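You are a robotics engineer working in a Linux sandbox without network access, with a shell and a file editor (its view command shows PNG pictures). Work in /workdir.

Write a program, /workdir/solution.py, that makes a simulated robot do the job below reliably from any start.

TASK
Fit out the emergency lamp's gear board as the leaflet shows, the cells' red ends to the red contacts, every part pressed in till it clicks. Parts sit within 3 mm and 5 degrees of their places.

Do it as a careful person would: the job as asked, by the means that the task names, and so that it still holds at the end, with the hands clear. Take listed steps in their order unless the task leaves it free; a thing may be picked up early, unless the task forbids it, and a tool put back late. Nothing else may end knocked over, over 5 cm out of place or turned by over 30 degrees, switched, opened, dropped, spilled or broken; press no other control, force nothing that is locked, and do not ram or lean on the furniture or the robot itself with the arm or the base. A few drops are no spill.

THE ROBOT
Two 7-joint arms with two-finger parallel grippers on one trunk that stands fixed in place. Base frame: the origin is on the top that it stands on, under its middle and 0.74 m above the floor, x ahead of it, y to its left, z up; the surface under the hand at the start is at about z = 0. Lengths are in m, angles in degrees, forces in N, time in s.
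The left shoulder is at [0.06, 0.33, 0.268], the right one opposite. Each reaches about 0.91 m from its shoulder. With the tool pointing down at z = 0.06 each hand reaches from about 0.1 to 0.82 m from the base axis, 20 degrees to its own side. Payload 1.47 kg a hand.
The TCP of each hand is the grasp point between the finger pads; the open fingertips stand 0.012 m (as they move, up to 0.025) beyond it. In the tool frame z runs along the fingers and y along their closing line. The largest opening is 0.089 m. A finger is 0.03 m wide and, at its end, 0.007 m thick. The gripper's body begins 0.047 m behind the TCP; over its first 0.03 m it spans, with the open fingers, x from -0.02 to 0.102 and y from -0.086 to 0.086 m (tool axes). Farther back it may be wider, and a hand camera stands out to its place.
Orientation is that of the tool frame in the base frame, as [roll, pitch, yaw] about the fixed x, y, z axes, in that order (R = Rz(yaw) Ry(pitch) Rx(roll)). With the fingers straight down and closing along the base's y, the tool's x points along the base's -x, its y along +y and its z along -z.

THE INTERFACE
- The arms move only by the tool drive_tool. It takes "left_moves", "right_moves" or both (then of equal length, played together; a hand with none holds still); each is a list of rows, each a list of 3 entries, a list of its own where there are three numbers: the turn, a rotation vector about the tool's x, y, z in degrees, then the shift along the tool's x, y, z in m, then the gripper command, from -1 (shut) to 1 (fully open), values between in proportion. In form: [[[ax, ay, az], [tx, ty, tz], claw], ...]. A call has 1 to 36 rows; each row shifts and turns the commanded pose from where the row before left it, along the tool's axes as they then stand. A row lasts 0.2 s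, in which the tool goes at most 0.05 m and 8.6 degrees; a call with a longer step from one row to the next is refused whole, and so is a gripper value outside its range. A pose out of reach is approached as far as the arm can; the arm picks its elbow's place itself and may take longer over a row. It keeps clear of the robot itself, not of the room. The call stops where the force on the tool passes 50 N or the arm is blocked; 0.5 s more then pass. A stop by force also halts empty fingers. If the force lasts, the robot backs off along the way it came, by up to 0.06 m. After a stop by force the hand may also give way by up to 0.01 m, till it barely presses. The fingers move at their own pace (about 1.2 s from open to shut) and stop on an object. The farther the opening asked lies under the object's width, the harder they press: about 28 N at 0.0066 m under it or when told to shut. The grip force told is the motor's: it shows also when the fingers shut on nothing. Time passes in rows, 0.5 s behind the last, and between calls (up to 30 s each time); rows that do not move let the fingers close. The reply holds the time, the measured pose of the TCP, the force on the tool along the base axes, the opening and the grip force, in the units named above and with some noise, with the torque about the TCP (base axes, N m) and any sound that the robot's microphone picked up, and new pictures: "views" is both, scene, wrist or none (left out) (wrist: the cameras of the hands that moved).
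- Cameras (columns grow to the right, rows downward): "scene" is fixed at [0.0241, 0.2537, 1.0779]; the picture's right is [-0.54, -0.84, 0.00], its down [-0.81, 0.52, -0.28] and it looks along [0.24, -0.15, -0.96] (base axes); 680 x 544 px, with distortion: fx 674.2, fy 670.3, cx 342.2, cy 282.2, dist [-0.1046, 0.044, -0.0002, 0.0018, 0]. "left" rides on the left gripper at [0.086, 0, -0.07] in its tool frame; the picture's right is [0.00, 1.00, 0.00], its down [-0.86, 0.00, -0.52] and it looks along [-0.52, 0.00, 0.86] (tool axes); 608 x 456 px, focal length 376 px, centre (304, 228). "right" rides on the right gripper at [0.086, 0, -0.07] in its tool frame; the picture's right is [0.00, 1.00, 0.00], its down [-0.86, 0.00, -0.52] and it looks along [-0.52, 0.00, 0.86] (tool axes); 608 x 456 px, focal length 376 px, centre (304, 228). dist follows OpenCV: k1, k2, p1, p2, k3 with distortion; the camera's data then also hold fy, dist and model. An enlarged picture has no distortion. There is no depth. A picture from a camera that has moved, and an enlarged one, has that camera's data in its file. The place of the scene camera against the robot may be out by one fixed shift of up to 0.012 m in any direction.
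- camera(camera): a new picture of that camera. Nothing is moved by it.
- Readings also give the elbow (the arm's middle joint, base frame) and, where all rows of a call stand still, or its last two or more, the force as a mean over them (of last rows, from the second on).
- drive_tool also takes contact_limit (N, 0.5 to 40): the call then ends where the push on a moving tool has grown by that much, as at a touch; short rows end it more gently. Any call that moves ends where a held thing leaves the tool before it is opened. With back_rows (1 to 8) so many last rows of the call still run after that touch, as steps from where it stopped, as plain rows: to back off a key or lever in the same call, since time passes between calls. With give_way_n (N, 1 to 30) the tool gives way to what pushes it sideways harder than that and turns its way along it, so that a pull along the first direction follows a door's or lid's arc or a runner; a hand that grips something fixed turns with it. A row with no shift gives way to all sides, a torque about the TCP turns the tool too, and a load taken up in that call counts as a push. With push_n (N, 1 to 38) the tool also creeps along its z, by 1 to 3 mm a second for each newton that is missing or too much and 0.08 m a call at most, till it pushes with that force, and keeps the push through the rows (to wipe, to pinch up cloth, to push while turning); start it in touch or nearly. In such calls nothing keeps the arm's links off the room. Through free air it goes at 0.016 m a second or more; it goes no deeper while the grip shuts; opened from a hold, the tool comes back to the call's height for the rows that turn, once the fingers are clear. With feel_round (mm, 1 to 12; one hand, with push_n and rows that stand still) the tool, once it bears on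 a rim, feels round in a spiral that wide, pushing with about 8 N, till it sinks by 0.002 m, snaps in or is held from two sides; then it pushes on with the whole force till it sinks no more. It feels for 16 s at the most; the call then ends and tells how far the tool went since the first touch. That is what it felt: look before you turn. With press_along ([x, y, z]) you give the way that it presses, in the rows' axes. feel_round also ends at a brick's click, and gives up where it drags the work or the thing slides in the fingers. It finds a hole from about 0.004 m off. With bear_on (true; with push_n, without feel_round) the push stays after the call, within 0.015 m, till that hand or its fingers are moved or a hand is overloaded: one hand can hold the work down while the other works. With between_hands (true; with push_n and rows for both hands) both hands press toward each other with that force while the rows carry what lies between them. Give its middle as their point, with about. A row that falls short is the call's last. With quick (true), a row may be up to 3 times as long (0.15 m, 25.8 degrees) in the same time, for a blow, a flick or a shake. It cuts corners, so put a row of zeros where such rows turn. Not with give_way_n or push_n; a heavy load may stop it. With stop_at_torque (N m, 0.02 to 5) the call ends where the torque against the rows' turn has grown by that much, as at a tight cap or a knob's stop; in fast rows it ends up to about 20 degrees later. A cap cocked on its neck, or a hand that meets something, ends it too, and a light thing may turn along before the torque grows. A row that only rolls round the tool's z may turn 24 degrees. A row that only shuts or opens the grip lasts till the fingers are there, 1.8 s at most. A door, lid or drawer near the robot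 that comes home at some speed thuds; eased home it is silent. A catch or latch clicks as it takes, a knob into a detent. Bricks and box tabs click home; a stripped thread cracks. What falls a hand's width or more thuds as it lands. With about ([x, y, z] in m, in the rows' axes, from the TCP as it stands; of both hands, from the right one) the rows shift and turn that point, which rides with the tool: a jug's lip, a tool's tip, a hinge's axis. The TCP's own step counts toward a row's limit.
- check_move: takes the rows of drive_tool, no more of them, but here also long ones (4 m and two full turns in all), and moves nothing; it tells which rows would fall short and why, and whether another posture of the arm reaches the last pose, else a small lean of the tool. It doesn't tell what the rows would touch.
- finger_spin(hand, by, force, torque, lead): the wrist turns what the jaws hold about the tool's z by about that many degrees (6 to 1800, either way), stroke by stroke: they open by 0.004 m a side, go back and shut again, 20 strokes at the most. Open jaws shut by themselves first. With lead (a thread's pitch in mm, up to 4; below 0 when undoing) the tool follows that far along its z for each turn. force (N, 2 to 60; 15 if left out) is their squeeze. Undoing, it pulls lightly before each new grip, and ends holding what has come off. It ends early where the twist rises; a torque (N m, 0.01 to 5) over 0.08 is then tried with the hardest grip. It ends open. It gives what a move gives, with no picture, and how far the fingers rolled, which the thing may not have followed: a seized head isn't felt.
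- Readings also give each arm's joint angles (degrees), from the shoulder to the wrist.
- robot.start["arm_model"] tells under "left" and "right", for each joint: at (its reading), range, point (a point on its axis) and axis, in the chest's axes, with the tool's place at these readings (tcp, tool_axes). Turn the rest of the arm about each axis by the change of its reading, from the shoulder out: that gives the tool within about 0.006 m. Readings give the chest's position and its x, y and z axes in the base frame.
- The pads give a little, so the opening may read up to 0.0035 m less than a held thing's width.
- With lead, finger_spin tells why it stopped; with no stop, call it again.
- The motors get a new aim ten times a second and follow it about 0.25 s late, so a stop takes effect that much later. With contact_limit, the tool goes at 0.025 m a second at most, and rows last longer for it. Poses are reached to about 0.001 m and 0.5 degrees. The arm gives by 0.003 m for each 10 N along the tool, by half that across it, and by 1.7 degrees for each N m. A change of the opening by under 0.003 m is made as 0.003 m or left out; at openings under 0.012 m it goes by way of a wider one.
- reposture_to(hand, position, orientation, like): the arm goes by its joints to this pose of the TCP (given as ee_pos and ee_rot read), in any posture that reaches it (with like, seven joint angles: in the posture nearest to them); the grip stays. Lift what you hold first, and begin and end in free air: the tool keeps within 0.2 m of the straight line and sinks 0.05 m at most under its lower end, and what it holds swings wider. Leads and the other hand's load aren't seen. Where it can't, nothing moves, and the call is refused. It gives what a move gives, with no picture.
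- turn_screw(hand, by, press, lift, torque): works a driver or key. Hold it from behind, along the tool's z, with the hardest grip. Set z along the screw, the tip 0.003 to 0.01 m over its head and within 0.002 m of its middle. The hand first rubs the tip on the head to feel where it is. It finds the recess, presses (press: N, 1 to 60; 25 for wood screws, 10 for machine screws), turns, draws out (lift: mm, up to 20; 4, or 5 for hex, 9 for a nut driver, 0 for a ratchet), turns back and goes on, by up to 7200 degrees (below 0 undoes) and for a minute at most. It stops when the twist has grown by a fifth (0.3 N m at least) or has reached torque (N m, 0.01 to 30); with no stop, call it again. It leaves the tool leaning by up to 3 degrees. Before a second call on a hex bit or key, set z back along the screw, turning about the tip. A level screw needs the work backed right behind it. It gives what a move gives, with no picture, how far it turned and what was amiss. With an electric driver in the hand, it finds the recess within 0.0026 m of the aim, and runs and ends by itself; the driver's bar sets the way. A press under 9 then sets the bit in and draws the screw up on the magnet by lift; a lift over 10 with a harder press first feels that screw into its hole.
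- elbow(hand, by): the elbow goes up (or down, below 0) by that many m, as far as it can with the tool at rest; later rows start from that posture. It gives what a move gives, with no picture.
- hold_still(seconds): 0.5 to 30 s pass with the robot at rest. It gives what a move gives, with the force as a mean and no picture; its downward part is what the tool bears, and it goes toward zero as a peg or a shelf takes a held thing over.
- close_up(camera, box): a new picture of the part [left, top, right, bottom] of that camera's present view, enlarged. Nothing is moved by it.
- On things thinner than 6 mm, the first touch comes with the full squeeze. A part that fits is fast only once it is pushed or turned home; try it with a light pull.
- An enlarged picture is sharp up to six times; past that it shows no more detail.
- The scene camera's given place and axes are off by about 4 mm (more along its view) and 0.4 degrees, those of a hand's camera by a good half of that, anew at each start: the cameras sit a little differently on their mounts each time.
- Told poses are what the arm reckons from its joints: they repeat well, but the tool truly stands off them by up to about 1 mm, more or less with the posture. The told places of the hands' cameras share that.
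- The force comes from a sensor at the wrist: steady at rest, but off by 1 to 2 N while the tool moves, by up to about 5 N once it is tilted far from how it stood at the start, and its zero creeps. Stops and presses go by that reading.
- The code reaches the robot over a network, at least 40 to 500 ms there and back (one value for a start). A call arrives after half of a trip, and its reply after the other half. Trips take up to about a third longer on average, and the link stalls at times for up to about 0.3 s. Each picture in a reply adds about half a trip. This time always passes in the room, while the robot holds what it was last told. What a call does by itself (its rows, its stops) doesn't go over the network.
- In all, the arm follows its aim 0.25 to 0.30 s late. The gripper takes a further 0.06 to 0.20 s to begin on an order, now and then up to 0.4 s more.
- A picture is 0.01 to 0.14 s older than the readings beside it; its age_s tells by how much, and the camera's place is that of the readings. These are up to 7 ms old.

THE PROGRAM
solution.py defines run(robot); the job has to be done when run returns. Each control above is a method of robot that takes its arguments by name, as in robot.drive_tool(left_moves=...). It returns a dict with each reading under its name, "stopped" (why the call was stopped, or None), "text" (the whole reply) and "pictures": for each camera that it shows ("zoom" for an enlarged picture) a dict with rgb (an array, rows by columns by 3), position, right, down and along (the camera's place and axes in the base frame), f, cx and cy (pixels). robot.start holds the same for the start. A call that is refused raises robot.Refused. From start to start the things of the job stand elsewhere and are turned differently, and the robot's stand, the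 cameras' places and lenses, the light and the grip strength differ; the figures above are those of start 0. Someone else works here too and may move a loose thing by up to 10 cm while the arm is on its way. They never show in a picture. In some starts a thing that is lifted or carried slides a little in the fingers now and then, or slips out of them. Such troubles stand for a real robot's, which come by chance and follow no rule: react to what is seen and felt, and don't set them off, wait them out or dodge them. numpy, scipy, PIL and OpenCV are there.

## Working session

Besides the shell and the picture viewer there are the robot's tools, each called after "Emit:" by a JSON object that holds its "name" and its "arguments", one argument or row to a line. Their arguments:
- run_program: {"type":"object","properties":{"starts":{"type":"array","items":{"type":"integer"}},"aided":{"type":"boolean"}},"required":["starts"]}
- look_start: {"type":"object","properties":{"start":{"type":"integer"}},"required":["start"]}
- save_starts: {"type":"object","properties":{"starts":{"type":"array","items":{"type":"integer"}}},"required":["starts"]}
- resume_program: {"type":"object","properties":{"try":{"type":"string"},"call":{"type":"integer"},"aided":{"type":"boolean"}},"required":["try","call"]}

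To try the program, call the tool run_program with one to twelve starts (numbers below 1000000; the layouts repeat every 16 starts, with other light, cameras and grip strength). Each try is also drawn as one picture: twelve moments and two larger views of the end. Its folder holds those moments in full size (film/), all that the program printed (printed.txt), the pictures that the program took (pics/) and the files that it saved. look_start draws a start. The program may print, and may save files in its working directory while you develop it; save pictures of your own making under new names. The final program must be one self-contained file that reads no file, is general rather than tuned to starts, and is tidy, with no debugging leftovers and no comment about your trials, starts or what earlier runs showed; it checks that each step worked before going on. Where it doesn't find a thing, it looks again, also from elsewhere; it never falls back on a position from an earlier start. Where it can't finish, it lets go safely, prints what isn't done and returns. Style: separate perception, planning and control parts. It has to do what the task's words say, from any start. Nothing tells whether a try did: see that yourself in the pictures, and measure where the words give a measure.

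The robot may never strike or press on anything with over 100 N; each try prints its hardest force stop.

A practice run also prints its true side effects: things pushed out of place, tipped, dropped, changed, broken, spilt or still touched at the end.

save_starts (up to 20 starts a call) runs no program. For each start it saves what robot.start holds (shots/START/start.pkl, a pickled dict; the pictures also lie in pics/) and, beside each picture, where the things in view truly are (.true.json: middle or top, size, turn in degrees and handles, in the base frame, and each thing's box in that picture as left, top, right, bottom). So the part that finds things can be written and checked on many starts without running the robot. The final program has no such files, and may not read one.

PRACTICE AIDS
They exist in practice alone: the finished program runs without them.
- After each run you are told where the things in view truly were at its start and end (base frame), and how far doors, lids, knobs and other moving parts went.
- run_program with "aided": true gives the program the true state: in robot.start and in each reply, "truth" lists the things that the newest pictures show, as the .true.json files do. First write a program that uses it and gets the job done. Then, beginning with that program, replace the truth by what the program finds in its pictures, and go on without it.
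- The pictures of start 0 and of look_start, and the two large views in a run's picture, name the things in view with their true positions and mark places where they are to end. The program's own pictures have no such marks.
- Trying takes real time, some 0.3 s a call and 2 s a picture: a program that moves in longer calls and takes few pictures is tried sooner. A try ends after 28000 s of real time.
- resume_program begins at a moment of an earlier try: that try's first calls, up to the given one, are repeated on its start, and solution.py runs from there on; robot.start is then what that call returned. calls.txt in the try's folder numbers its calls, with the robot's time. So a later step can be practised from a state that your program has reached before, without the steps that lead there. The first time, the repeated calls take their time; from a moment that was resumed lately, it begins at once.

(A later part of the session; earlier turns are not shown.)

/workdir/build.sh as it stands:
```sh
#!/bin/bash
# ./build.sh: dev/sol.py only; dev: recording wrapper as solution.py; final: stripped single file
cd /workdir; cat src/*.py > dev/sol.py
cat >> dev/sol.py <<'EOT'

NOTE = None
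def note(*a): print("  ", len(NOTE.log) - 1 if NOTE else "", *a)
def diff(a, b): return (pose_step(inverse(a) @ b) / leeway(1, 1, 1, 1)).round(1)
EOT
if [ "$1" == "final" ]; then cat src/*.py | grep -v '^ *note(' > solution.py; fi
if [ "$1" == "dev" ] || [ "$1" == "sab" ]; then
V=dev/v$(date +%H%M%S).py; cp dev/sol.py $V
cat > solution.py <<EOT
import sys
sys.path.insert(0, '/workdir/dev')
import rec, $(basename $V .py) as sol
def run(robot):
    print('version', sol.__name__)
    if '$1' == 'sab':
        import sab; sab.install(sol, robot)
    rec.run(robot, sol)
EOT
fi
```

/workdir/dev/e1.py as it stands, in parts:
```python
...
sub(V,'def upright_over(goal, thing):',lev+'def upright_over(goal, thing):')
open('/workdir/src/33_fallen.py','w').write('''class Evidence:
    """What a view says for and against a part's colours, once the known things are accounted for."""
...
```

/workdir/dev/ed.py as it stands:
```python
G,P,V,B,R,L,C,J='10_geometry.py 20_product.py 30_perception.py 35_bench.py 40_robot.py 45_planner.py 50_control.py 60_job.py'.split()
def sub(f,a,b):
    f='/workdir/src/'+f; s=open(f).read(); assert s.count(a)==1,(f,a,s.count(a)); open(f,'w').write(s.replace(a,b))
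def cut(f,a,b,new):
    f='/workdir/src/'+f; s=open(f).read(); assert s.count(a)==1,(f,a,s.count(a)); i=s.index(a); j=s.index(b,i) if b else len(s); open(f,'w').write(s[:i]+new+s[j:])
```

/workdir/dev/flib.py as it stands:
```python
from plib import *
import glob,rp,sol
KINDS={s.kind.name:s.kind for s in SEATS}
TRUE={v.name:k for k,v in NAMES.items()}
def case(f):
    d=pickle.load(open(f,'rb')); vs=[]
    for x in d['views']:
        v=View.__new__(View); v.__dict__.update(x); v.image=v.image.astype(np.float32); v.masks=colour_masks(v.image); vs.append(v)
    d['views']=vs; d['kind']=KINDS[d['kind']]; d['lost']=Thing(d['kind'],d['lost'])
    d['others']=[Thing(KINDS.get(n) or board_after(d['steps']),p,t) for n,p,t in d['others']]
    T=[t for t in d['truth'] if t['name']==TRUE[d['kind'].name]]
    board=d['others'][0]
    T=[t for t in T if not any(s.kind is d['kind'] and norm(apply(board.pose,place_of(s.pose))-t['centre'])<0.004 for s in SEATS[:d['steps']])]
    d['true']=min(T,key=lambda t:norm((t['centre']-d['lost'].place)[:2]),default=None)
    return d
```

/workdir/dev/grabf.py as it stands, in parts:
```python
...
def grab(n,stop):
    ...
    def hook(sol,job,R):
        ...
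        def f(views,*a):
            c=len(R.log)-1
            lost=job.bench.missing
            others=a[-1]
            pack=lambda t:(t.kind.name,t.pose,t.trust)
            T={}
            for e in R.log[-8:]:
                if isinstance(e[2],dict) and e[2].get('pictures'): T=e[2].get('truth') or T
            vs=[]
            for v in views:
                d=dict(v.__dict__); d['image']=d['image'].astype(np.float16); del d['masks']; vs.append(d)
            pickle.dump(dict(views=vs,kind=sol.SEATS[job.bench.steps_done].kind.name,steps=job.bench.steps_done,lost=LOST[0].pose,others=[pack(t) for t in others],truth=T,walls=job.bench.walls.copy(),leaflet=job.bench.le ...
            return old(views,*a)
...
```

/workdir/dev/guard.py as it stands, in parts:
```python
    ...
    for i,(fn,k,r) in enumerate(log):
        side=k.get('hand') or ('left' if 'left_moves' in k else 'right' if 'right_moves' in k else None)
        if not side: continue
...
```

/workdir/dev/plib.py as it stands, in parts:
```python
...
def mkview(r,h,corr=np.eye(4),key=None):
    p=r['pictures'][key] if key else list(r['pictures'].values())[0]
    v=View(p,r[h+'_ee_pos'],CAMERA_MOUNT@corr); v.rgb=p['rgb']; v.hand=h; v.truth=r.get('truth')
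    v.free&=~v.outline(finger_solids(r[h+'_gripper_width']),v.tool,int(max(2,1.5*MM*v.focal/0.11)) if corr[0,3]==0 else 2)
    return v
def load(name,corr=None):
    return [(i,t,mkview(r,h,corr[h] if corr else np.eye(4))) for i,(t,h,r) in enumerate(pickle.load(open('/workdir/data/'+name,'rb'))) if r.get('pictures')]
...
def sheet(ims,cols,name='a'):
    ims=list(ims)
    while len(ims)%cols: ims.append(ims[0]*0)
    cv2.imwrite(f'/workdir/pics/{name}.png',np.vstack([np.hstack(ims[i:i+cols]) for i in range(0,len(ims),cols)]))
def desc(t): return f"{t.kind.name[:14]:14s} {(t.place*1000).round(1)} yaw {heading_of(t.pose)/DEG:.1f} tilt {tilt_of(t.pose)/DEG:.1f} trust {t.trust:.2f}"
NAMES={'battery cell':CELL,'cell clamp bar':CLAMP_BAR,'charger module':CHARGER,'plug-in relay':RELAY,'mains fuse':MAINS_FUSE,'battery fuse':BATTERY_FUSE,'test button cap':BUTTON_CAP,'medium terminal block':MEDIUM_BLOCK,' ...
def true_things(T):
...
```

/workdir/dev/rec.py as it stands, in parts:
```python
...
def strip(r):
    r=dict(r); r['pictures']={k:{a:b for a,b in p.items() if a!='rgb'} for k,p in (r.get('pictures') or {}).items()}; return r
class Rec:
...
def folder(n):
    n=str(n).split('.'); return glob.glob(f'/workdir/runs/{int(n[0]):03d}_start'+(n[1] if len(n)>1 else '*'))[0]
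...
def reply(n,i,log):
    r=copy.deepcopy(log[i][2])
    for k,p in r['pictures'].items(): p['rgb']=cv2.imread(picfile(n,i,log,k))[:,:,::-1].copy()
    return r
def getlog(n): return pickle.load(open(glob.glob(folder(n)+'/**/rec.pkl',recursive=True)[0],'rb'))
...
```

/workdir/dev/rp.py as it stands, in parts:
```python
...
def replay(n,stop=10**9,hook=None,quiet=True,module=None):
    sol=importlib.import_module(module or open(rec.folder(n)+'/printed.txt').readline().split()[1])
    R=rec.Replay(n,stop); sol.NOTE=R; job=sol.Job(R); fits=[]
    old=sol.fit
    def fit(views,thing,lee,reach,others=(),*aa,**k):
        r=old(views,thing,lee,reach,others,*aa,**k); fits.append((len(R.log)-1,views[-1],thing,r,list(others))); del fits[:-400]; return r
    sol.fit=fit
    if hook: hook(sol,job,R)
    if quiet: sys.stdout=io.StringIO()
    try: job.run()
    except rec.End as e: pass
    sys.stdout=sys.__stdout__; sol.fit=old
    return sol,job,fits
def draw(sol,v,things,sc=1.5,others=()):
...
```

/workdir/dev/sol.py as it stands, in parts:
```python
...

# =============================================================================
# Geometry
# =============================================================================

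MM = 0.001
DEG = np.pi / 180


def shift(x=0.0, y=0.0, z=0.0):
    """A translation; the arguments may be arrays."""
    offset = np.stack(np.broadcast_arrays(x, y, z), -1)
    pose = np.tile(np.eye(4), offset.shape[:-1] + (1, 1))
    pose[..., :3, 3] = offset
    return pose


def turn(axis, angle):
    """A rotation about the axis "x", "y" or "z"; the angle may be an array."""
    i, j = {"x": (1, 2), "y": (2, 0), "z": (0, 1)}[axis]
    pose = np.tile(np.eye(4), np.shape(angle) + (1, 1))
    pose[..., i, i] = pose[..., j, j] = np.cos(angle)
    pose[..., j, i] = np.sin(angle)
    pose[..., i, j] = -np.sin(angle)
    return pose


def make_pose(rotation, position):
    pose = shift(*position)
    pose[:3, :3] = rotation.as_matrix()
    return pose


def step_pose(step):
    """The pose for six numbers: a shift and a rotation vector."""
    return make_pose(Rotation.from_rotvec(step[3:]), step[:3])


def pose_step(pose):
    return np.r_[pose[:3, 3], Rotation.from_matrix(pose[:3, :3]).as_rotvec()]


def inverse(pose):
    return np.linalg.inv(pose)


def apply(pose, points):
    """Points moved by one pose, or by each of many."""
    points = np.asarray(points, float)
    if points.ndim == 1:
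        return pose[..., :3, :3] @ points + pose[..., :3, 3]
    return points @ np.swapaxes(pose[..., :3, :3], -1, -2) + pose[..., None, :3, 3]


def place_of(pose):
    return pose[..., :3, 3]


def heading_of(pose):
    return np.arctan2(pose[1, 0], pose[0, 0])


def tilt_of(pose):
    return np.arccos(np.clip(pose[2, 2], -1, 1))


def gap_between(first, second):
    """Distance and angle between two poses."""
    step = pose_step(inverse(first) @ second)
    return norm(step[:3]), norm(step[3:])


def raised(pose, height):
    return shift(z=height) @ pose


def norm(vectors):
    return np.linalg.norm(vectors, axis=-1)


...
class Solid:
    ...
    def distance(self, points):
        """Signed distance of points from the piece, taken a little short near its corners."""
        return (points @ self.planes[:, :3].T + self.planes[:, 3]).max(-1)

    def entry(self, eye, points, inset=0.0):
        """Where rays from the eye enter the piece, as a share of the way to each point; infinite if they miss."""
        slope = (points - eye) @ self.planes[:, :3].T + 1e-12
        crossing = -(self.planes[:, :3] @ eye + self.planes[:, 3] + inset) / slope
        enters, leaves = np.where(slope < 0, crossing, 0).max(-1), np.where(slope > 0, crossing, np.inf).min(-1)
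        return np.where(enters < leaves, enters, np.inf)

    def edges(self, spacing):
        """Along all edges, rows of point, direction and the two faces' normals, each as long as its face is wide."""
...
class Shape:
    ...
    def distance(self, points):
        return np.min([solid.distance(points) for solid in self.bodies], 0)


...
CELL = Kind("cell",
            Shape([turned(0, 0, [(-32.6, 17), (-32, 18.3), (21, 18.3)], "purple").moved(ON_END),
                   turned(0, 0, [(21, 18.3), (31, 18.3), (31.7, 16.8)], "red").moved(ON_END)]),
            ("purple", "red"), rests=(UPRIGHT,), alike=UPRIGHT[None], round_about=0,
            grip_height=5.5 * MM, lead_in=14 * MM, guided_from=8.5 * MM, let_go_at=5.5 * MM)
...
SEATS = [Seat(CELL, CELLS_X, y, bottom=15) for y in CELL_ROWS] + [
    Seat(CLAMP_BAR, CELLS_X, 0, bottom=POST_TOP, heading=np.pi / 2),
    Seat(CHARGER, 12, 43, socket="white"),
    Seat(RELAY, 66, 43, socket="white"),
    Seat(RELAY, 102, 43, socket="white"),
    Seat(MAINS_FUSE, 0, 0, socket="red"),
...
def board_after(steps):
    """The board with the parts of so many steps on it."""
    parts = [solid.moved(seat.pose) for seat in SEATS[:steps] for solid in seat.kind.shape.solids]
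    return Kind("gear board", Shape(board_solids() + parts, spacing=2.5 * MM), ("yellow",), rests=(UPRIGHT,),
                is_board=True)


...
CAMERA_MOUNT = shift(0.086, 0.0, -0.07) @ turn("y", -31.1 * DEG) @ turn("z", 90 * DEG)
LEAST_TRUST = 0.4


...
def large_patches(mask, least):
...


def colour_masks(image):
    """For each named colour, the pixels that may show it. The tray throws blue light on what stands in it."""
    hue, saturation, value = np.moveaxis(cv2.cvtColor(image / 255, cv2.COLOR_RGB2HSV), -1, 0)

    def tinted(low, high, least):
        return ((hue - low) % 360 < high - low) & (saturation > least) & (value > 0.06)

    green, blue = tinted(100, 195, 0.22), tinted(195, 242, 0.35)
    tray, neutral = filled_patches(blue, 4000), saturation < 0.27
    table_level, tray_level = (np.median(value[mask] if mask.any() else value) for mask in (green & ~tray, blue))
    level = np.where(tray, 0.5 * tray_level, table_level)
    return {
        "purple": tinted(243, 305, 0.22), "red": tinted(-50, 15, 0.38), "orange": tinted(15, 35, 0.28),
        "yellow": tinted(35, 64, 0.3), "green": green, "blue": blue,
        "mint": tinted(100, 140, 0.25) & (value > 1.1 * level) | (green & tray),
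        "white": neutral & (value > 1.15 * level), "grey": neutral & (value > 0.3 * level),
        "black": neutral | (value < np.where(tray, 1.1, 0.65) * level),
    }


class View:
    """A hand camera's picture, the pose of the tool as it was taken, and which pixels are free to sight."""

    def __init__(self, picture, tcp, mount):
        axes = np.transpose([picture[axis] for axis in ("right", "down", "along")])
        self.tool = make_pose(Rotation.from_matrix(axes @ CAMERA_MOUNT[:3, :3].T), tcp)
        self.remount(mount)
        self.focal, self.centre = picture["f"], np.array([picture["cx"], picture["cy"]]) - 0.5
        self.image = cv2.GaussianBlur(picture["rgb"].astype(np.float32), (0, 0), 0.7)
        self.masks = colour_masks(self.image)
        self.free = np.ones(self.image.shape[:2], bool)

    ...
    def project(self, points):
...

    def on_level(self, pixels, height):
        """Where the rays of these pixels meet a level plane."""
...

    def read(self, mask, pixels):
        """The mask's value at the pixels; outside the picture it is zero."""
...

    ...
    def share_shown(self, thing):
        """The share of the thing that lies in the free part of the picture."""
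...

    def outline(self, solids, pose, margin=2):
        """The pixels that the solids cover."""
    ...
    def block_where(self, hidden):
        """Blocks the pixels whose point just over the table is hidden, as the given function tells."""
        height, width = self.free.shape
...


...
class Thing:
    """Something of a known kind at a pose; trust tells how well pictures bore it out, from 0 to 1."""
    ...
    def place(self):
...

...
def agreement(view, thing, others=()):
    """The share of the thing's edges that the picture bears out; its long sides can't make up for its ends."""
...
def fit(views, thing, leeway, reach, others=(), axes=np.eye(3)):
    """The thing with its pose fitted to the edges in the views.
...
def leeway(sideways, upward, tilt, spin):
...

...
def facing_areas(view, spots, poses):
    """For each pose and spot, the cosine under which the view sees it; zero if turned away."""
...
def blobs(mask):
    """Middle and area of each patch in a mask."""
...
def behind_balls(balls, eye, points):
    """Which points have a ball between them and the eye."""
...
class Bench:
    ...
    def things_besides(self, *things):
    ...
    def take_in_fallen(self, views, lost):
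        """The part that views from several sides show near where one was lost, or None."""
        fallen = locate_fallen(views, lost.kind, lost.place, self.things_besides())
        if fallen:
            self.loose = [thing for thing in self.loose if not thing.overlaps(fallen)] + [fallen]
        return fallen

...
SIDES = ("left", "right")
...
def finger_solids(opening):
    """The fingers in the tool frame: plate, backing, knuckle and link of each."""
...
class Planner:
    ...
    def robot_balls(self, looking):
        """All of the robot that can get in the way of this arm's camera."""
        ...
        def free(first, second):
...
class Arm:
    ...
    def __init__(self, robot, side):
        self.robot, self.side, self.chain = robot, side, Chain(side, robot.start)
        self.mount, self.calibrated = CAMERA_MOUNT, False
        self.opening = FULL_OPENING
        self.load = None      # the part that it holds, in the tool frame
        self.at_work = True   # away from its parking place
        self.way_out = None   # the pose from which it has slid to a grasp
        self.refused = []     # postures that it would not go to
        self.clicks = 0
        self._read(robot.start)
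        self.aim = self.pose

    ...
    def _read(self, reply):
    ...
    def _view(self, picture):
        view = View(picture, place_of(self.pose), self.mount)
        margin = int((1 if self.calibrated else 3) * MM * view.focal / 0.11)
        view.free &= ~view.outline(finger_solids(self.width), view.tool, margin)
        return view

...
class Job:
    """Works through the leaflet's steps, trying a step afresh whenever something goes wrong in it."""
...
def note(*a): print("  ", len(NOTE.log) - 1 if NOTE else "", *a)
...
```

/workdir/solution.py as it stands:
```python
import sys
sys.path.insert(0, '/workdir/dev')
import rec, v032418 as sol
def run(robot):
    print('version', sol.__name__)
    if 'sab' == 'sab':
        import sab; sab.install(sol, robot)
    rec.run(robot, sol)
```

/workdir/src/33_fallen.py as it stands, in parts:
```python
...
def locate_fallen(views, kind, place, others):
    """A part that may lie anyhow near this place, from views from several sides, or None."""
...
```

View /workdir/pics/a.png

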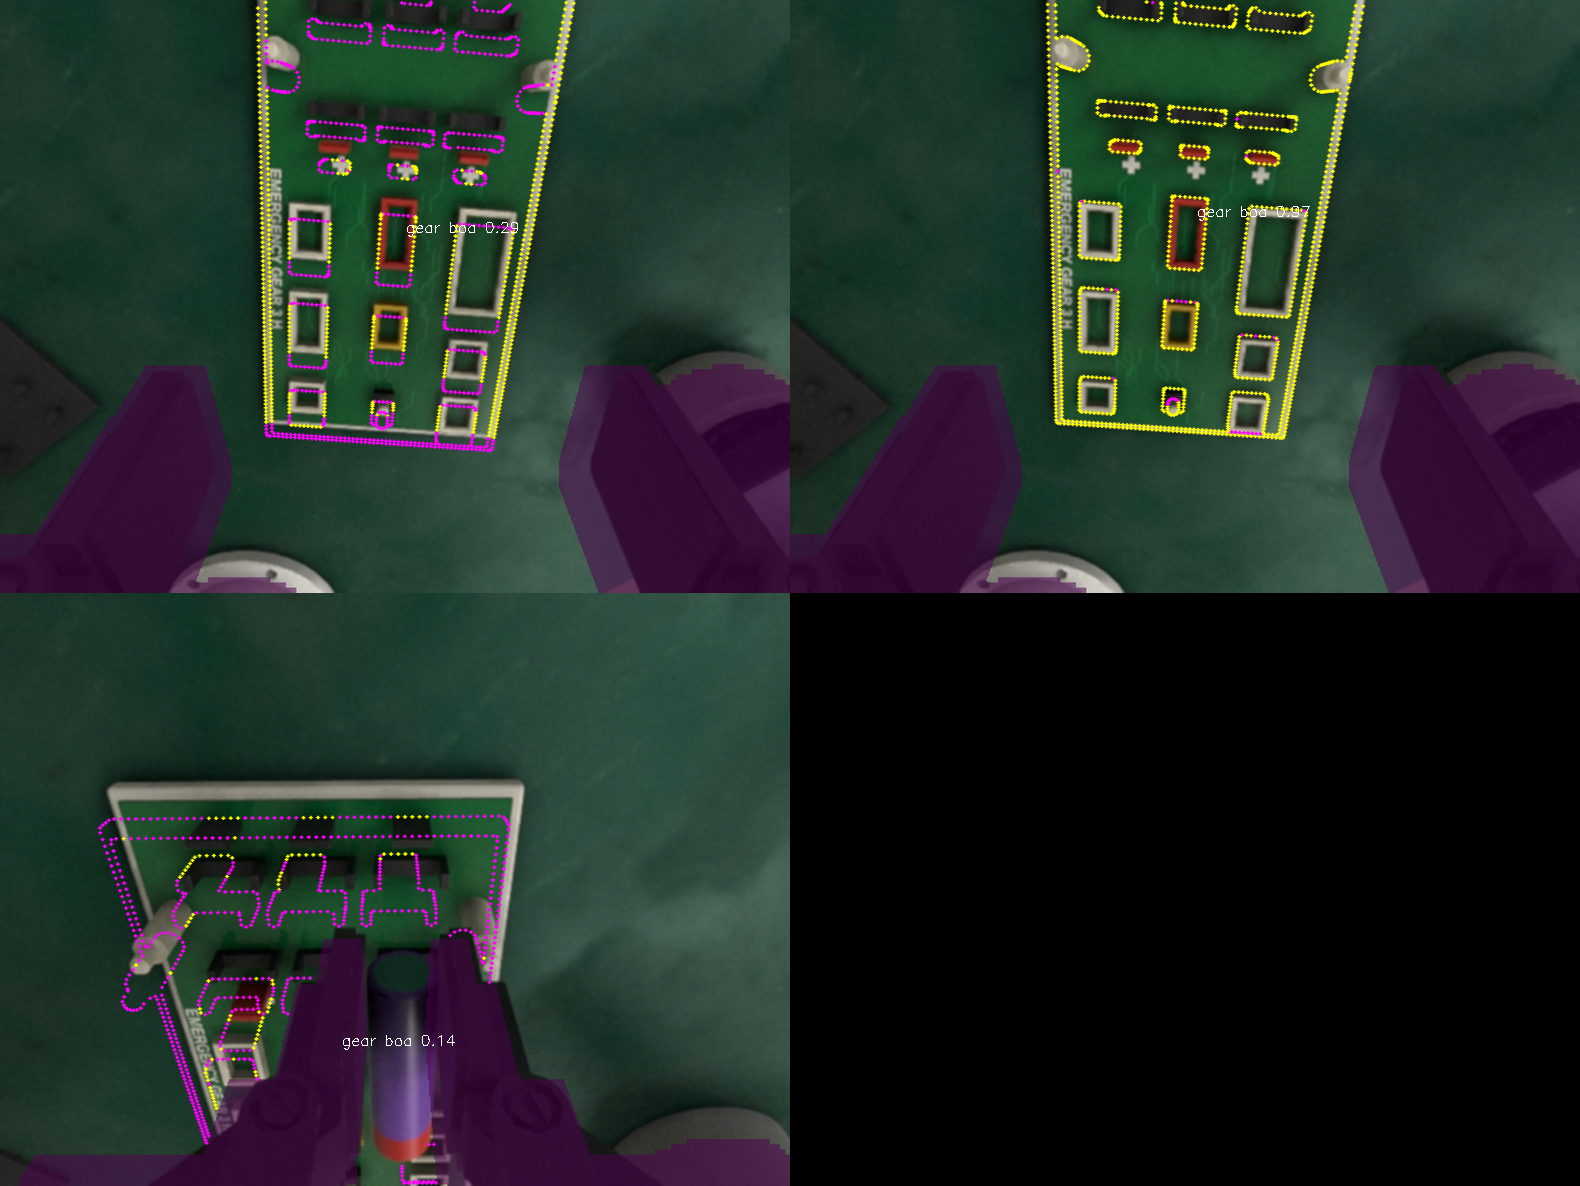

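```bash
cd /workdir/dev && ls /workdir/data/fall_* | xargs -n1 basename | tr '\n' ' '; cat > mkcase.py <<'EOF'
"""cases for locate_fallen straight from a run's log"""
from plib import *
import rec,re
for n in sys.argv[1:]:
    log=rec.getlog(n); mounts={}; steps=0
    class R: start=rec.reply(n,0,log)
    job=Job(R)
    side=lambda c: log[c][1].get('hand') or ('left' if 'left_moves' in log[c][1] else 'right')
    for line in open(rec.folder(n)+'/printed.txt'):
        w=line.split()
        if 'is home' in line: steps+=1
        if len(w)>1 and w[1]=='mount': mounts[side(int(w[0]))]=CAMERA_MOUNT@step_pose(np.array(re.findall(r'-?\d+\.\d*',line),float)*leeway(1,1,1,1))
        if len(w)>1 and w[1]=='found' and int(w[0])<700:
            c=int(w[0]); arm=job.arms[SIDES.index(side(c))]; arm.mount=mounts[arm.side]; arm.calibrated=True
            idx=[i for i in range(c-12,c+1) if isinstance(log[i][2],dict) and arm.side in log[i][2]['pictures']][-3:]
            vs=[]
            for i in idx:
                r=rec.reply(n,i,log); [a._read(r) for a in job.arms]; v=arm._view(r['pictures'][arm.side]); v.block_where(lambda e,p: behind_balls(job.planner.robot_balls(arm),e,p)); vs.append(v)
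            T=r['truth']; allT={}
            for e in log[:c+1]:
                if isinstance(e[2],dict):
                    for t in e[2].get('truth') or []:
                        if t['name']=='gear board': tb=t
            board=replace(true_things([tb])[0],kind=board_after(steps))
            for v in vs:
                if v.share_shown(board)>0.2: board=fit([v],board,leeway(2,.3,.2,1),3*MM)
            kind=SEATS[steps].kind; place=np.array(re.findall(r'-?\d+\.\d*',line)[:3],float)*MM
            others=[board]+[t for t in true_things(T) if not t.kind.is_board and t.kind is not kind and board.distance(t.place)>0.02]
            pack=lambda t:(t.kind.name,t.pose,t.trust); out=[]
            for v in vs:
                d=dict(v.__dict__); d['image']=d['image'].astype(np.float16); del d['masks']; out.append(d)
            pickle.dump(dict(views=out,kind=kind.name,steps=steps,lost=shift(*place),others=[pack(t) for t in others],truth=T,run=n),open(f'/workdir/data/fall_{n}_{c:04d}.pkl','wb'))
EOF
mkdir -p ../data/old; mv ../data/fall_* ../data/old/; python mkcase.py 26.0 26.1 26.6 26.8 26.10 26.11 26.13;  ls /workdir/data/fall_* | wc -l
python - <<'EOF'
from flib import *
ims=[]
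for f in sorted(glob.glob('/workdir/data/fall_26.8_0278*')+glob.glob('/workdir/data/fall_26.13_0348*')+glob.glob('/workdir/data/fall_26.6_0655*')):
    d=case(f); print(f,d['true'])
    for v in d['views']:
        c=v.project(np.array(d['true']['centre'])).astype(int); c=np.clip(c,100,[508,356])
        sl=np.s_[c[1]-100:c[1]+100,c[0]-100:c[0]+100]
        m=v.masks; im=v.image[:,:,::-1].clip(0,255).astype(np.uint8)
        mm=np.stack([m['black'],m['grey'],m['white']],-1).astype(np.uint8)*255
        ims+=[cv2.resize(x[sl],None,fx=1.3,fy=1.3) for x in (im,mm)]
sheet(ims,6)
EOF
```

```text
fall_26.0_0050.pkl fall_26.0_0071.pkl fall_26.0_0157.pkl fall_26.0_0181.pkl fall_26.0_0203.pkl fall_26.0_0224.pkl fall_26.0_0293.pkl fall_26.10_0040.pkl fall_26.10_0111.pkl fall_26.11_0039.pkl fall_26.13_0038.pkl fall_26.1_0036.pkl fall_26.6_0039.pkl fall_26.6_0134.pkl fall_26.6_0154.pkl fall_26.8_0159.pkl fall_26.8_0218.pkl 33
/workdir/data/fall_26.13_0348.pkl {'name': 'charger module', 'centre': [0.253, 0.043, 0.027], 'size': [0.052, 0.024, 0.03], 'yaw': -77.0, 'tilt': 0, 'foot_top_z': [0.012, 0.042]}
/workdir/data/fall_26.6_0655.pkl {'name': 'charger module', 'centre': [0.365, 0.105, 0.027], 'size': [0.052, 0.024, 0.03], 'yaw': -100.0, 'tilt': 0, 'foot_top_z': [0.012, 0.042]}
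/workdir/data/fall_26.8_0278.pkl {'name': 'charger module', 'centre': [0.315, 0.017, 0.027], 'size': [0.052, 0.024, 0.03], 'yaw': -105.0, 'tilt': 0, 'foot_top_z': [0.012, 0.042]}
```

View /workdir/pics/a.png

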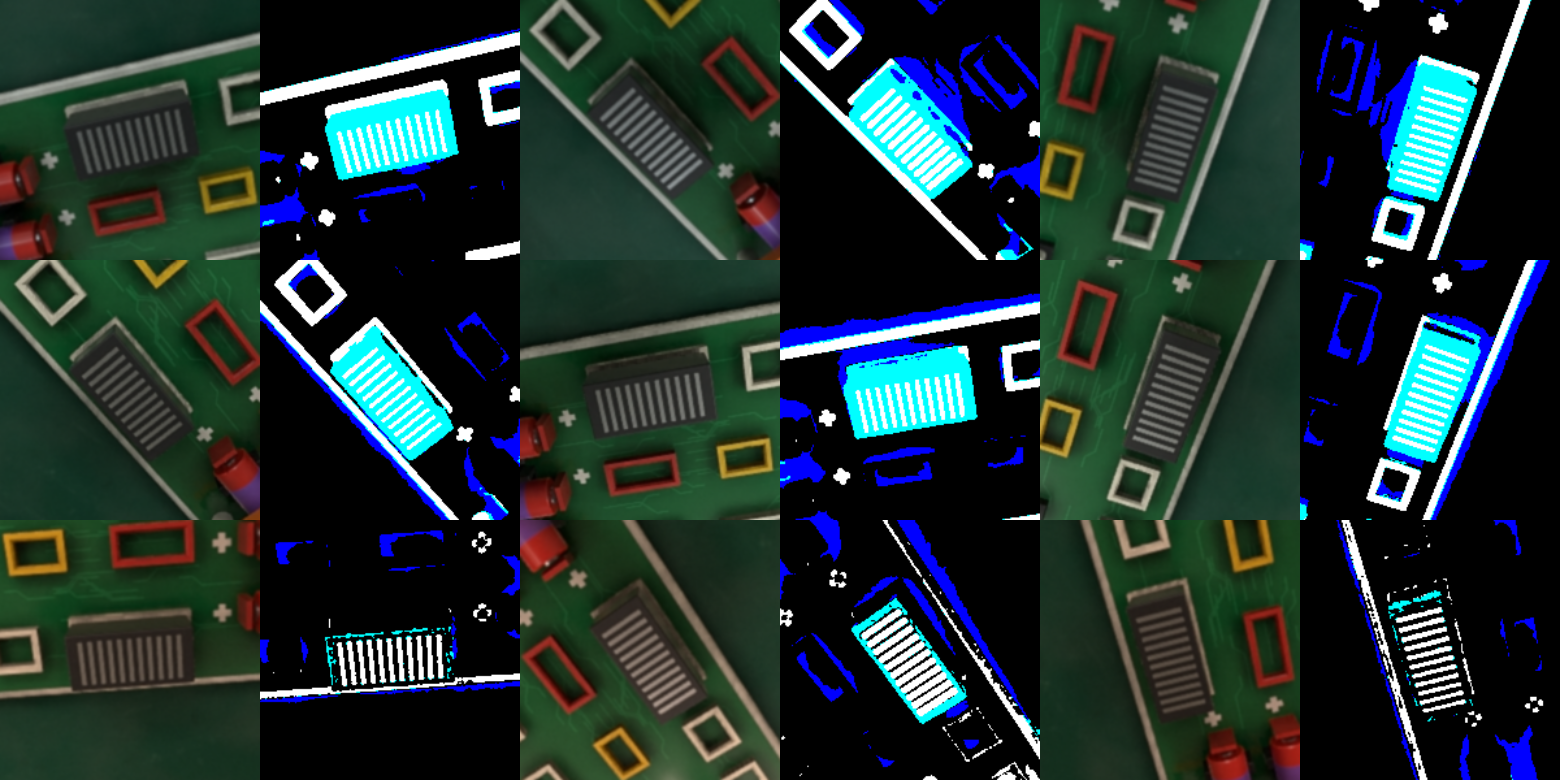

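```bash
cd /workdir/dev && cat > wb.py <<'EOF'
from plib import *
import rec,glob
rows=[]
for n in ['26.0','26.1','26.2','26.6','26.8','26.10','26.11','26.13','23.3','23.4','23.5','23.7']:
    log=rec.getlog(n)
    class R: start=rec.reply(n,0,log)
    job=Job(R); tb=None
    for arm in job.arms:
        out=[]
        for i,e in enumerate(log[:330]):
            if not isinstance(e[2],dict) or arm.side not in e[2]['pictures']: continue
            tb=[t for t in e[2].get('truth') or [] if t['name']=='gear board']
            if not tb: continue
            r=rec.reply(n,i,log); arm._read(r); v=arm._view(r['pictures'][arm.side]); b=true_things(tb)[0]
            if v.share_shown(b)<0.6: continue
            b=fit([v],b,leeway(4,2,.3,1),4*MM)
            if b.trust<0.6: continue
            P=np.array([[s.x+u*(s.kind.shape.size[0]/MM/2),s.y+w*(s.kind.shape.size[1]/MM/2+0.2),17.1] for s in SEATS if s.socket=='white' for u in (-.6,0,.6) for w in (-1,1)])*MM
            px=v.project(apply(b.pose,P)); px=np.rint(px[v.read(v.free,px)]).astype(int)
            white=np.median(v.image[px[:,1],px[:,0]],0)
            fm=cv2.erode(v.outline(finger_solids(arm.width),v.tool,0).astype(np.uint8),np.ones((15,15),np.uint8))>0
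            fin=v.image[fm].mean(0); tab=np.median(v.image[large_patches(v.masks['green']&v.free,12000)&~v.outline(b.kind.shape.solids[:1],b.pose)],0)
            out.append(np.r_[white[[0,2]]/white[1],white[1],fin[[0,2]]/fin[1],fin[1],tab[[0,2]]/tab[1],tab[1]])
            if len(out)>=5: break
        if out: out=np.array(out); rows.append(out.mean(0)); print(n,arm.side[0],out.mean(0).round(2),out.std(0)[[0,1,3,4,6,7]].round(2))
rows=np.array(rows); print('finger',(rows[:,:2]/rows[:,3:5]).mean(0),(rows[:,:2]/rows[:,3:5]).std(0),'table',(rows[:,:2]/rows[:,6:8]).mean(0),(rows[:,:2]/rows[:,6:8]).std(0),'raw',rows[:,:2].mean(0),rows[:,:2].std(0))
EOF
python wb.py
```

```text
26.0 l [  0.97   0.92 174.9    0.89   0.94  22.77   0.49   0.81  59.47] [0.   0.01 0.01 0.02 0.03 0.02]
26.0 r [  0.98   0.93 171.07   0.89   0.99  28.84   0.47   0.8   59.48] [0.   0.   0.02 0.03 0.01 0.  ]
26.1 l [  1.02   0.91 183.55   0.95   0.95  28.15   0.5    0.78  62.29] [0.   0.   0.01 0.01 0.02 0.01]
26.1 r [  1.02   0.9  168.74   0.96   0.92  23.82   0.49   0.76  54.04] [0.   0.   0.01 0.01 0.03 0.01]
26.2 l [  1.03   0.9  173.84   0.95   0.9   27.57   0.5    0.76  58.51] [0.01 0.01 0.02 0.01 0.01 0.01]
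26.2 r [  1.     0.93 186.91   0.88   0.94  29.98   0.5    0.8   62.14] [0.   0.01 0.04 0.03 0.02 0.01]
26.6 l [  1.02   0.89 180.59   0.96   0.86  20.78   0.49   0.74  54.32] [0.   0.   0.02 0.03 0.01 0.01]
26.6 r [  1.01   0.89 205.86   0.95   0.89  31.88   0.51   0.76  68.24] [0.   0.   0.02 0.   0.01 0.01]
26.8 l [  1.05   0.88 180.92   1.02   0.89  26.6    0.5    0.73  54.06] [0.01 0.   0.02 0.01 0.02 0.01]
26.8 r [  1.17   0.84 166.82   1.2    0.79  23.76   0.59   0.68  48.97] [0.01 0.01 0.01 0.02 0.02 0.01]
26.10 l [  1.03   0.88 157.87   0.97   0.88  23.57   0.49   0.74  54.82] [0.   0.   0.01 0.02 0.03 0.01]
26.10 r [  1.03   0.91 163.17   0.94   0.94  25.98   0.51   0.77  54.03] [0.   0.   0.01 0.03 0.02 0.01]
26.11 l [  0.98   0.92 178.7    0.9    0.96  30.13   0.46   0.79  62.22] [0.   0.   0.03 0.02 0.02 0.01]
26.11 r [  1.01   0.93 159.59   0.93   0.97  22.62   0.49   0.79  52.96] [0.   0.   0.01 0.01 0.02 0.01]
26.13 l [  1.     0.92 171.04   0.93   0.94  26.21   0.49   0.78  55.49] [0.01 0.   0.02 0.04 0.02 0.01]
26.13 r [  0.99   0.92 166.79   0.89   0.93  26.81   0.5    0.79  56.79] [0.   0.   0.05 0.03 0.06 0.03]
23.3 l [  1.01   0.9  185.58   0.91   0.91  33.85   0.49   0.77  59.87] [0.   0.   0.03 0.02 0.02 0.01]
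23.3 r [  1.01   0.9  163.55   0.94   0.9   23.99   0.49   0.77  56.34] [0.   0.   0.01 0.01 0.01 0.01]
23.4 l [  1.02   0.87 198.85   0.93   0.86  30.54   0.51   0.73  57.79] [0.   0.   0.03 0.03 0.03 0.01]
23.4 r [  1.     0.89 171.24   0.94   0.91  26.42   0.48   0.74  54.11] [0.   0.   0.02 0.02 0.02 0.01]
23.5 l [  0.99   0.92 178.58   0.89   0.95  27.29   0.47   0.78  56.06] [0.   0.   0.05 0.02 0.03 0.01]
23.5 r [  1.     0.92 163.27   0.91   0.94  27.62   0.52   0.8   53.28] [0.   0.01 0.02 0.02 0.06 0.02]
23.7 l [  0.98   0.91 177.02   0.89   0.9   24.19   0.49   0.78  58.4 ] [0. 0. 0. 0. 0. 0.]
23.7 r [  1.01   0.89 162.14   0.91   0.9   26.5    0.49   0.75  53.85] [0.   0.   0.02 0.03 0.02 0.01]
finger [1.083  0.9863] [0.0322 0.0246] table [2.0422 1.1762] [0.051  0.0187] raw [1.0143 0.9022] [0.0372 0.0212]
```

```bash
cd /workdir/dev && cat > e2.py <<'EOF'
from ed import *
F='33_fallen.py'
open('/workdir/src/'+F,'w').write('''# =============================================================================
# Perception: a fallen part, which may lie anyhow
# =============================================================================

QUARTER_TURNS = np.array([make_pose(rotation, (0, 0, 0)) for rotation in Rotation.create_group("O")])


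class Evidence:
    """What a view says for and against a part's colours, once the known things are accounted for."""

    def __init__(self, view, kind, others):
        self.view, self.heights = view, np.zeros(view.free.shape)
        painted = np.full(view.free.shape, "", "U6")
        for other in others:
            into = inverse(other.pose)
            for solid in other.kind.shape.solids:
                rows, columns = np.nonzero(view.outline([solid], other.pose, 0))
                ends = apply(into, view.on_level(np.c_[columns, rows], 0.0))
                heights = view.eye[2] * (1 - solid.entry(apply(into, view.eye), ends))
                nearer = heights > self.heights[rows, columns]
                self.heights[rows[nearer], columns[nearer]] = heights[nearer]
                painted[rows[nearer], columns[nearer]] = solid.colour

        self.votes = {}
        for colour in sorted(set(kind.shape.spot_colours)):
            pale = colour in ("white", "grey")
            own = view.masks["white" if pale else colour] & view.free
            known = ndimage.binary_dilation(np.isin(painted, ("white", "grey") if pale else colour), iterations=3)
            known |= view.masks["white"] & (colour == "black")
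            known |= large_patches(own & ~known, 15000)
            maybe_shadow = ~view.masks["grey"] & (colour == "black")
            self.votes[colour] = np.where(own, ~known * np.where(maybe_shadow, 0.3, 1.0), -1.0) * view.free

    def support(self, kind, poses):
        """For each pose, the share of the part's outline that has its colours, less the share that has others."""
        every = max(len(kind.shape.spots) // 200, 1)
        spots, colours = kind.shape.spots[::every], kind.shape.spot_colours[::every]
        points = apply(poses, spots[:, 0])
        pixels = self.view.project(points)
        unhidden = points[..., 2] > self.view.read(self.heights, pixels) - 1 * MM
        areas = facing_areas(self.view, spots, poses) * unhidden / (len(spots) / 4)
        return sum((areas[:, colours == colour] * self.view.read(votes, pixels[:, colours == colour])).sum(1)
                   for colour, votes in self.votes.items())


class FallenSearch:
    """Seeks a part near where it was lost, in views from several sides: first by its colours, then by its edges."""

    def __init__(self, views, lost, others):
        self.views, self.lost, self.kind, self.others = views, lost, lost.kind, others
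        self.evidence = [Evidence(view, lost.kind, others) for view in views]
        self.random = np.random.default_rng(0)

    def best(self):
        """The part, or None."""
        rough, _ = self._climbed(self._first_guesses(), [5] * 3)
        rough, _ = self._climbed(rough[:8], [4, 3, 3, 2, 2])
        poses, scores = self._climbed(np.r_[rough[0] @ QUARTER_TURNS, rough[1:3]], [3, 3, 2, 2, 1])
        best = self._sharpest(poses[scores > scores[0] - 0.2][:14])
        tips = [best.pose @ turn(axis, angle * DEG) for axis in "xyz" for angle in (-18, 18)]
        best = self._sharpest([best.pose, squared(best.pose), *tips])
        note("fallen", scores[0].round(2), round(best.trust, 2), round(self._support(best.pose[None])[0], 2))
        return best if best.trust > 0.5 and self._support(best.pose[None])[0] > 0.05 else None

    def _support(self, poses):
        sunk = np.maximum(-apply(poses, self.kind.shape.solids[0].corners)[..., 2].min(-1) - 1 * MM, 0)
        far = np.maximum(norm((place_of(poses) - self.lost.place)[:, :2]) - 0.06, 0)
        return np.mean([each.support(self.kind, poses) for each in self.evidence], 0) - 30 * sunk - 2 * far

    def _first_guesses(self):
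        """Poses straight under where it was lost, and the best of many that put a colour of it on a patch."""
        shape = self.kind.shape
        guesses = list(raised(self.lost.pose, np.array([0.015, 0.028, 0.04]) - self.lost.place[2]))
        for each in self.evidence:
            for colour, votes in each.votes.items():
                patches = [(centre, area) for centre, area in blobs(votes > 0.5)
                           if norm((each.view.on_level(centre, 0.02) - self.lost.place)[:2]) < 0.14]
                for centre, _ in sorted(patches, key=lambda patch: -patch[1])[:3]:
                    poses = shift(*each.view.on_level(np.tile(centre, (400, 1)), self.random.uniform(0.005, 0.055, 400)).T)
                    poses[:, :3, :3] = Rotation.random(400, random_state=self.random).as_matrix()
                    poses = poses @ shift(*-shape.spots[shape.spot_colours == colour, 0].mean(0))
                    guesses += list(poses[np.argsort(-self._support(poses))[:2]])
        return np.array(guesses)

    def _climbed(self, poses, spreads):
        """The poses, each improved by random steps of up to so many millimetres, with their support; the best first."""
        size = self.kind.shape.size
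        levers = np.maximum(np.sqrt(size @ size - size ** 2) / 3, 8 * MM)
        for spread in spreads:
            steps = self.random.normal(size=(len(poses), 30, 6)) * self.random.uniform(0, spread * MM, (len(poses), 30, 1))
            steps[:, 0] = 0
            nudges = shift(*np.moveaxis(steps[..., :3], -1, 0))
            nudges[..., :3, :3] = Rotation.from_rotvec(steps[..., 3:].reshape(-1, 3) / levers).as_matrix().reshape(-1, 30, 3, 3)
            trials = poses[:, None] @ nudges
            scores = self._support(trials.reshape(-1, 4, 4)).reshape(len(poses), -1)
            poses = trials[np.arange(len(poses)), scores.argmax(1)]
        order = np.argsort(-scores.max(1))
        return poses[order], scores.max(1)[order]

    def _sharpest(self, poses):
        """Of the parts fitted from these poses, the one that the views bear out best; upright wins a tie."""
        rivals = []
        for pose in poses:
            seen = fit(self.views, Thing(self.kind, pose), leeway(3, 3, 8, 8), 2.5 * MM, self.others)
            trusts = sorted(agreement(view, seen, self.others) for view in self.views)
            merit = np.mean(trusts) + 0.5 * self._support(seen.pose[None])[0] + 0.02 * seen.pose[2, 2]
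            rivals.append((merit, replace(seen, trust=np.mean(trusts[-2:]))))
        return max(rivals, key=lambda rival: rival[0])[1]


''')
sub(B,"locate_fallen(views, lost.kind, lost.place, self.things_besides())","FallenSearch(views, lost, self.things_besides()).best()")
sub(G,'def gap_between(first, second):','''def squared(pose):
    """The pose, tipped by the least angle that makes one of its axes plumb."""
    axis = np.abs(pose[2, :3]).argmax()
    tip, _ = Rotation.align_vectors([0, 0, 1], pose[:3, axis] * np.sign(pose[2, axis]))
    return make_pose(tip * Rotation.from_matrix(pose[:3, :3]), place_of(pose))


def gap_between(first, second):''')
# white balance
sub(V,'''def colour_masks(image):''','''class WhiteBalance:
    """Takes a camera's colour cast out, going by the table's green."""

    def __init__(self):
        self.tints, self.gains = np.empty((0, 3)), np.ones(3, np.float32)

    def take_in(self, rgb):
        pixels = cv2.blur(rgb, (5, 5))[::8, ::8].reshape(-1, 3) + 0.5
        tints = pixels / pixels[:, 1:2]
        table = (pixels[:, 1] > 30) & (np.abs(tints - TABLE_TINT) < [0.22, 1, 0.17]).all(1)
        self.tints = np.r_[self.tints, tints[table]][:50000]
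        if len(self.tints) > 200:
            self.gains = (TABLE_TINT / np.median(self.tints, 0)).astype(np.float32) ** 0.8


def colour_masks(image):''')
sub(V,"LEAST_TRUST = 0.4\n","TABLE_TINT = np.array([0.495, 1.0, 0.77])\nLEAST_TRUST = 0.4\n")
sub(V,"def __init__(self, picture, tcp, mount):","def __init__(self, picture, tcp, mount, gains):")
sub(V,'(0, 0), 0.7)\n','(0, 0), 0.7) * gains\n')
sub(C,"self.mount, self.calibrated = CAMERA_MOUNT, False","self.mount, self.calibrated, self.balance = CAMERA_MOUNT, False, WhiteBalance()")
sub(C,'''        view = View(picture, place_of(self.pose), self.mount)
''','''        if self.pose[2, 3] > 0.1:
            self.balance.take_in(picture["rgb"])
        view = View(picture, place_of(self.pose), self.mount, self.balance.gains)
''')
EOF
python e2.py && cd .. && ./build.sh && cd dev && sed -i 's/CAMERA_MOUNT@corr)/CAMERA_MOUNT@corr,np.ones(3,np.float32))/' plib.py && python - <<'EOF'
from plib import *
G=[]
for s in range(36):
    r=pickle.load(open(f'/workdir/shots/{s}/start.pkl','rb'))
    for h in SIDES:
        w=WhiteBalance(); w.take_in(r['pictures'][h]['rgb']); G.append(np.r_[s,len(w.tints),w.gains[[0,2]]])
G=np.array(G); print(np.median(G,0),G[:,1].min()); print(G[np.abs(G[:,2:]-1).max(1)>0.05].round(2))
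EOF
rm ../data/fall_26.8*; sed -i 's/^            vs=\[\]$/            vs=[]; [arm.balance.take_in(rec.reply(n,i,log)["pictures"][arm.side]["rgb"]) for i in idx]/' mkcase.py; python mkcase.py 26.8
cat > t21.py <<'EOF'
from flib import *
sol.note=lambda *a: print('     ',*a,end=' ')
ims=[]; show='-s' in sys.argv
for f in sorted(sum([glob.glob('/workdir/data/fall_'+a+'*') for a in sys.argv[1:] if a!='-s'],[])):
    d=case(f); t0=time.time(); r=FallenSearch(d['views'],d['lost'],d['others']).best(); T=d['true']
    e=(r.place-T['centre'])*1000 if r and T else np.zeros(3)
    print(f[19:-4],d['kind'].name[:8],'true',T and ((np.array(T['centre'])*1000).round(),T['yaw'],T['tilt']),'got',r and (e.round(1),round(heading_of(r.pose)/DEG),round(tilt_of(r.pose)/DEG)),round(time.time()-t0,1),'BAD' if not r or norm(e)>2.5 or d['kind'] is not CELL and abs(tilt_of(r.pose)/DEG-T['tilt'])>6 else '')
    if show:
        for v in d['views']:
            c=np.clip(v.project(np.array(T['centre']) if T else d['lost'].place).astype(int),90,[518,366])
            ims.append(rp.draw(sol,v,[r] if r else [],1.5,d['others'])[int(c[1]*1.5)-135:int(c[1]*1.5)+135,int(c[0]*1.5)-135:int(c[0]*1.5)+135])
if show: sheet(ims,6)
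EOF
python t21.py 26 | sed 's/array//g' | cut -c1-170
```

```text
[  17.5    1939.5       1.0358    1.0123] 1011.0
[[   0.   2221.      1.11    1.  ]
 [   0.   1596.      1.09    0.98]
 [   1.   1245.      1.09    1.03]
 [   3.   1638.      1.08    1.03]
 [   5.   1583.      1.1     1.01]
 [   7.   2285.      1.08    1.04]
 [   8.   1809.      1.      1.07]
 [   8.   1498.      0.92    1.13]
 [  10.   1455.      1.05    1.06]
 [  11.   2217.      1.06    0.98]
 [  13.   1847.      1.08    1.  ]
 [  14.   1312.      1.05    1.  ]
 [  15.   1959.      1.08    1.01]
 [  15.   1616.      1.11    1.  ]
 [  17.   2037.      1.13    0.98]
 [  17.   1098.      1.06    1.05]
 [  19.   1011.      1.08    1.03]
 [  19.   2181.      1.1     0.98]
 [  21.   2018.      1.11    0.98]
 [  21.   3068.      1.06    1.  ]
 [  22.   1873.      1.06    1.01]
 [  26.   2044.      1.09    0.99]
 [  27.   1877.      1.07    0.98]
 [  28.   2045.      1.02    1.05]
 [  30.   1801.      0.95    1.07]
 [  30.   1403.      0.95    1.06]
 [  31.   1575.      0.99    1.07]
 [  32.   2261.      1.07    1.02]
 [  33.   1617.      1.07    1.  ]
 [  34.   2381.      1.05    1.01]
 [  35.   1459.      1.05    1.06]]
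      fallen -0.24 0.2 -0.25 26.0_0050 cell true (([424.,   0.,   9.]), -77.0, 0) got None 1.7 BAD
      fallen 1.07 0.99 1.06 26.0_0071 cell true (([389.,  15.,   9.]), -76.0, 4) got (([-0.5, -0.3,  0.1]), -76, 25) 3.2 
      fallen 0.98 0.98 0.98 26.0_0157 cell true (([202., 169.,  30.]), -33.0, 11) got (([-0. ,  0.1, -0.5]), -33, 22) 2.7 
      fallen 1.0 0.96 0.98 26.0_0181 cell true (([202., 169.,  30.]), -32.0, 11) got (([ 0.2, -0.5,  0.7]), -32, 49) 2.7 
      fallen 1.0 0.97 0.99 26.0_0203 cell true (([202., 169.,  30.]), -32.0, 11) got (([ 0.3, -0.5,  0.4]), -31, 15) 2.6 
      fallen 1.0 0.95 1.0 26.0_0224 cell true (([203., 167.,  30.]), -31.0, 15) got (([-0.1,  0.1,  0.4]), -30, 11) 2.8 
      fallen 1.07 0.91 1.06 26.0_0293 cell true (([544., 330.,   9.]), 44.0, 112) got (([-0.9, -1.7,  0.7]), 44, 8) 1.3 
      fallen 0.98 0.98 0.95 26.10_0040 cell true (([177., -68.,  31.]), 95.0, 152) got (([ 0.3,  0.1, -1.1]), 95, 32) 2.8 
      fallen 1.06 0.98 1.07 26.10_0111 cell true (([222., -78.,  20.]), 20.0, 30) got (([-0.2, -0.1, -0.3]), 20, 48) 2.7 
      fallen 1.04 0.99 1.02 26.11_0039 cell true (([ 162., -151.,   27.]), 34.0, 45) got (([ 0.5, -0.6,  1.1]), 34, 30) 2.8 
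      fallen 1.08 0.99 1.07 26.13_0038 cell true (([470.,  97.,   9.]), 91.0, 16) got (([ 0.2, -0.6,  0. ]), 91, 1) 3.1 
      fallen -0.06 0.87 -0.07 26.13_0109 cell true (([488., 112.,   9.]), 109.0, 105) got None 2.5 BAD
      fallen 0.95 0.94 0.89 26.13_0212 cell true (([310., -13.,  32.]), 110.0, 104) got (([ 0.2, -0.1,  0. ]), 110, 24) 2.7 
      fallen 1.27 1.0 1.17 26.13_0283 clamp ba true (([352., 384.,   5.]), 88.0, 0) got (([-0.2, -0.4,  0.4]), -2, 2) 2.3 
      fallen 0.72 0.96 0.57 26.13_0348 charger  true (([253.,  43.,  27.]), -77.0, 0) got (([0.1, 0. , 6. ]), 103, 179) 3.6 BAD
      fallen 0.97 0.98 0.97 26.1_0036 cell true (([158.,  41.,  30.]), 65.0, 22) got (([-0.3,  0.5, -0.6]), 65, 28) 2.7 
      fallen 0.87 0.96 0.84 26.6_0039 cell true (([368., 181.,  30.]), -101.0, 20) got (([-1. , -0.5,  1. ]), -101, 20) 2.6 
      fallen 1.0 0.97 1.0 26.6_0134 cell true (([310., 204.,  30.]), -100.0, 10) got (([-1.1, -0.2, -0.4]), -100, 32) 2.9 
      fallen 1.0 0.98 0.99 26.6_0154 cell true (([310., 205.,  30.]), -100.0, 10) got (([-0.7,  0. , -0.8]), -99, 10) 3.0 
      fallen 1.01 0.98 1.02 26.6_0176 cell true (([310., 205.,  30.]), -100.0, 9) got (([-0.5, -0.2, -0.4]), -100, 19) 2.8 
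      fallen 1.01 0.97 1.0 26.6_0194 cell true (([310., 205.,  29.]), -100.0, 8) got (([-0.8, -0.4,  0.2]), -100, 39) 2.9 
      fallen 1.01 0.97 1.01 26.6_0213 cell true (([310., 205.,  29.]), -99.0, 8) got (([-1.1, -0.5,  0.1]), -99, 20) 2.8 
      fallen 1.07 1.0 1.07 26.6_0287 cell true (([318., 345.,   9.]), -101.0, 99) got (([ 0.1, -1.2, -0.6]), -101, 2) 2.2 
      fallen 1.08 1.0 1.07 26.6_0321 cell true (([149., 125.,   9.]), -150.0, 90) got (([-0.7, -0.4,  0. ]), -150, 20) 2.2 
      fallen 1.18 1.0 1.07 26.6_0377 clamp ba true (([325., 174.,  38.]), 80.0, 1) got (([-0.2, -0.4, -0.8]), -10, 1) 3.6 
      fallen 1.21 1.0 1.16 26.6_0397 clamp ba true (([325., 174.,  38.]), 80.0, 1) got (([-0.3, -0.6,  0.3]), 170, 180) 3.8 BAD
      fallen 1.2 0.98 1.12 26.6_0416 clamp ba true (([325., 174.,  38.]), 80.0, 1) got (([-0.4, -0.8,  0.5]), -10, 2) 4.1 
      fallen 1.18 1.0 1.16 26.6_0574 clamp ba true (([325., 174.,  38.]), 80.0, 1) got (([-0.3, -0.3, -0.6]), 170, 179) 3.8 BAD
      fallen 1.2 0.99 1.12 26.6_0595 clamp ba true (([325., 174.,  38.]), 80.0, 1) got (([-0.3, -0.5,  0.6]), -10, 0) 3.7 
      fallen 0.77 0.77 0.5 26.6_0655 charger  true (([365., 105.,  27.]), -100.0, 0) got (([  4.4,   0.2, -12.2]), 82, 107) 3.1 BAD
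      fallen 1.07 1.0 1.07 26.8_0159 cell true (([118.,  79.,   9.]), -99.0, 120) got (([-0.2, -0.4,  0.3]), -99, 8) 2.2 
      fallen 1.18 0.99 1.12 26.8_0218 clamp ba true (([289.,  85.,  38.]), -107.0, 1) got (([-0.1,  0.4, -0.4]), 164, 1) 3.1 
      fallen 0.7 0.55 0.61 26.8_0278 charger  true (([315.,  17.,  27.]), -105.0, 0) got (([ 2.1, -0.6, -6.3]), 77, 95) 3.0 BAD
```

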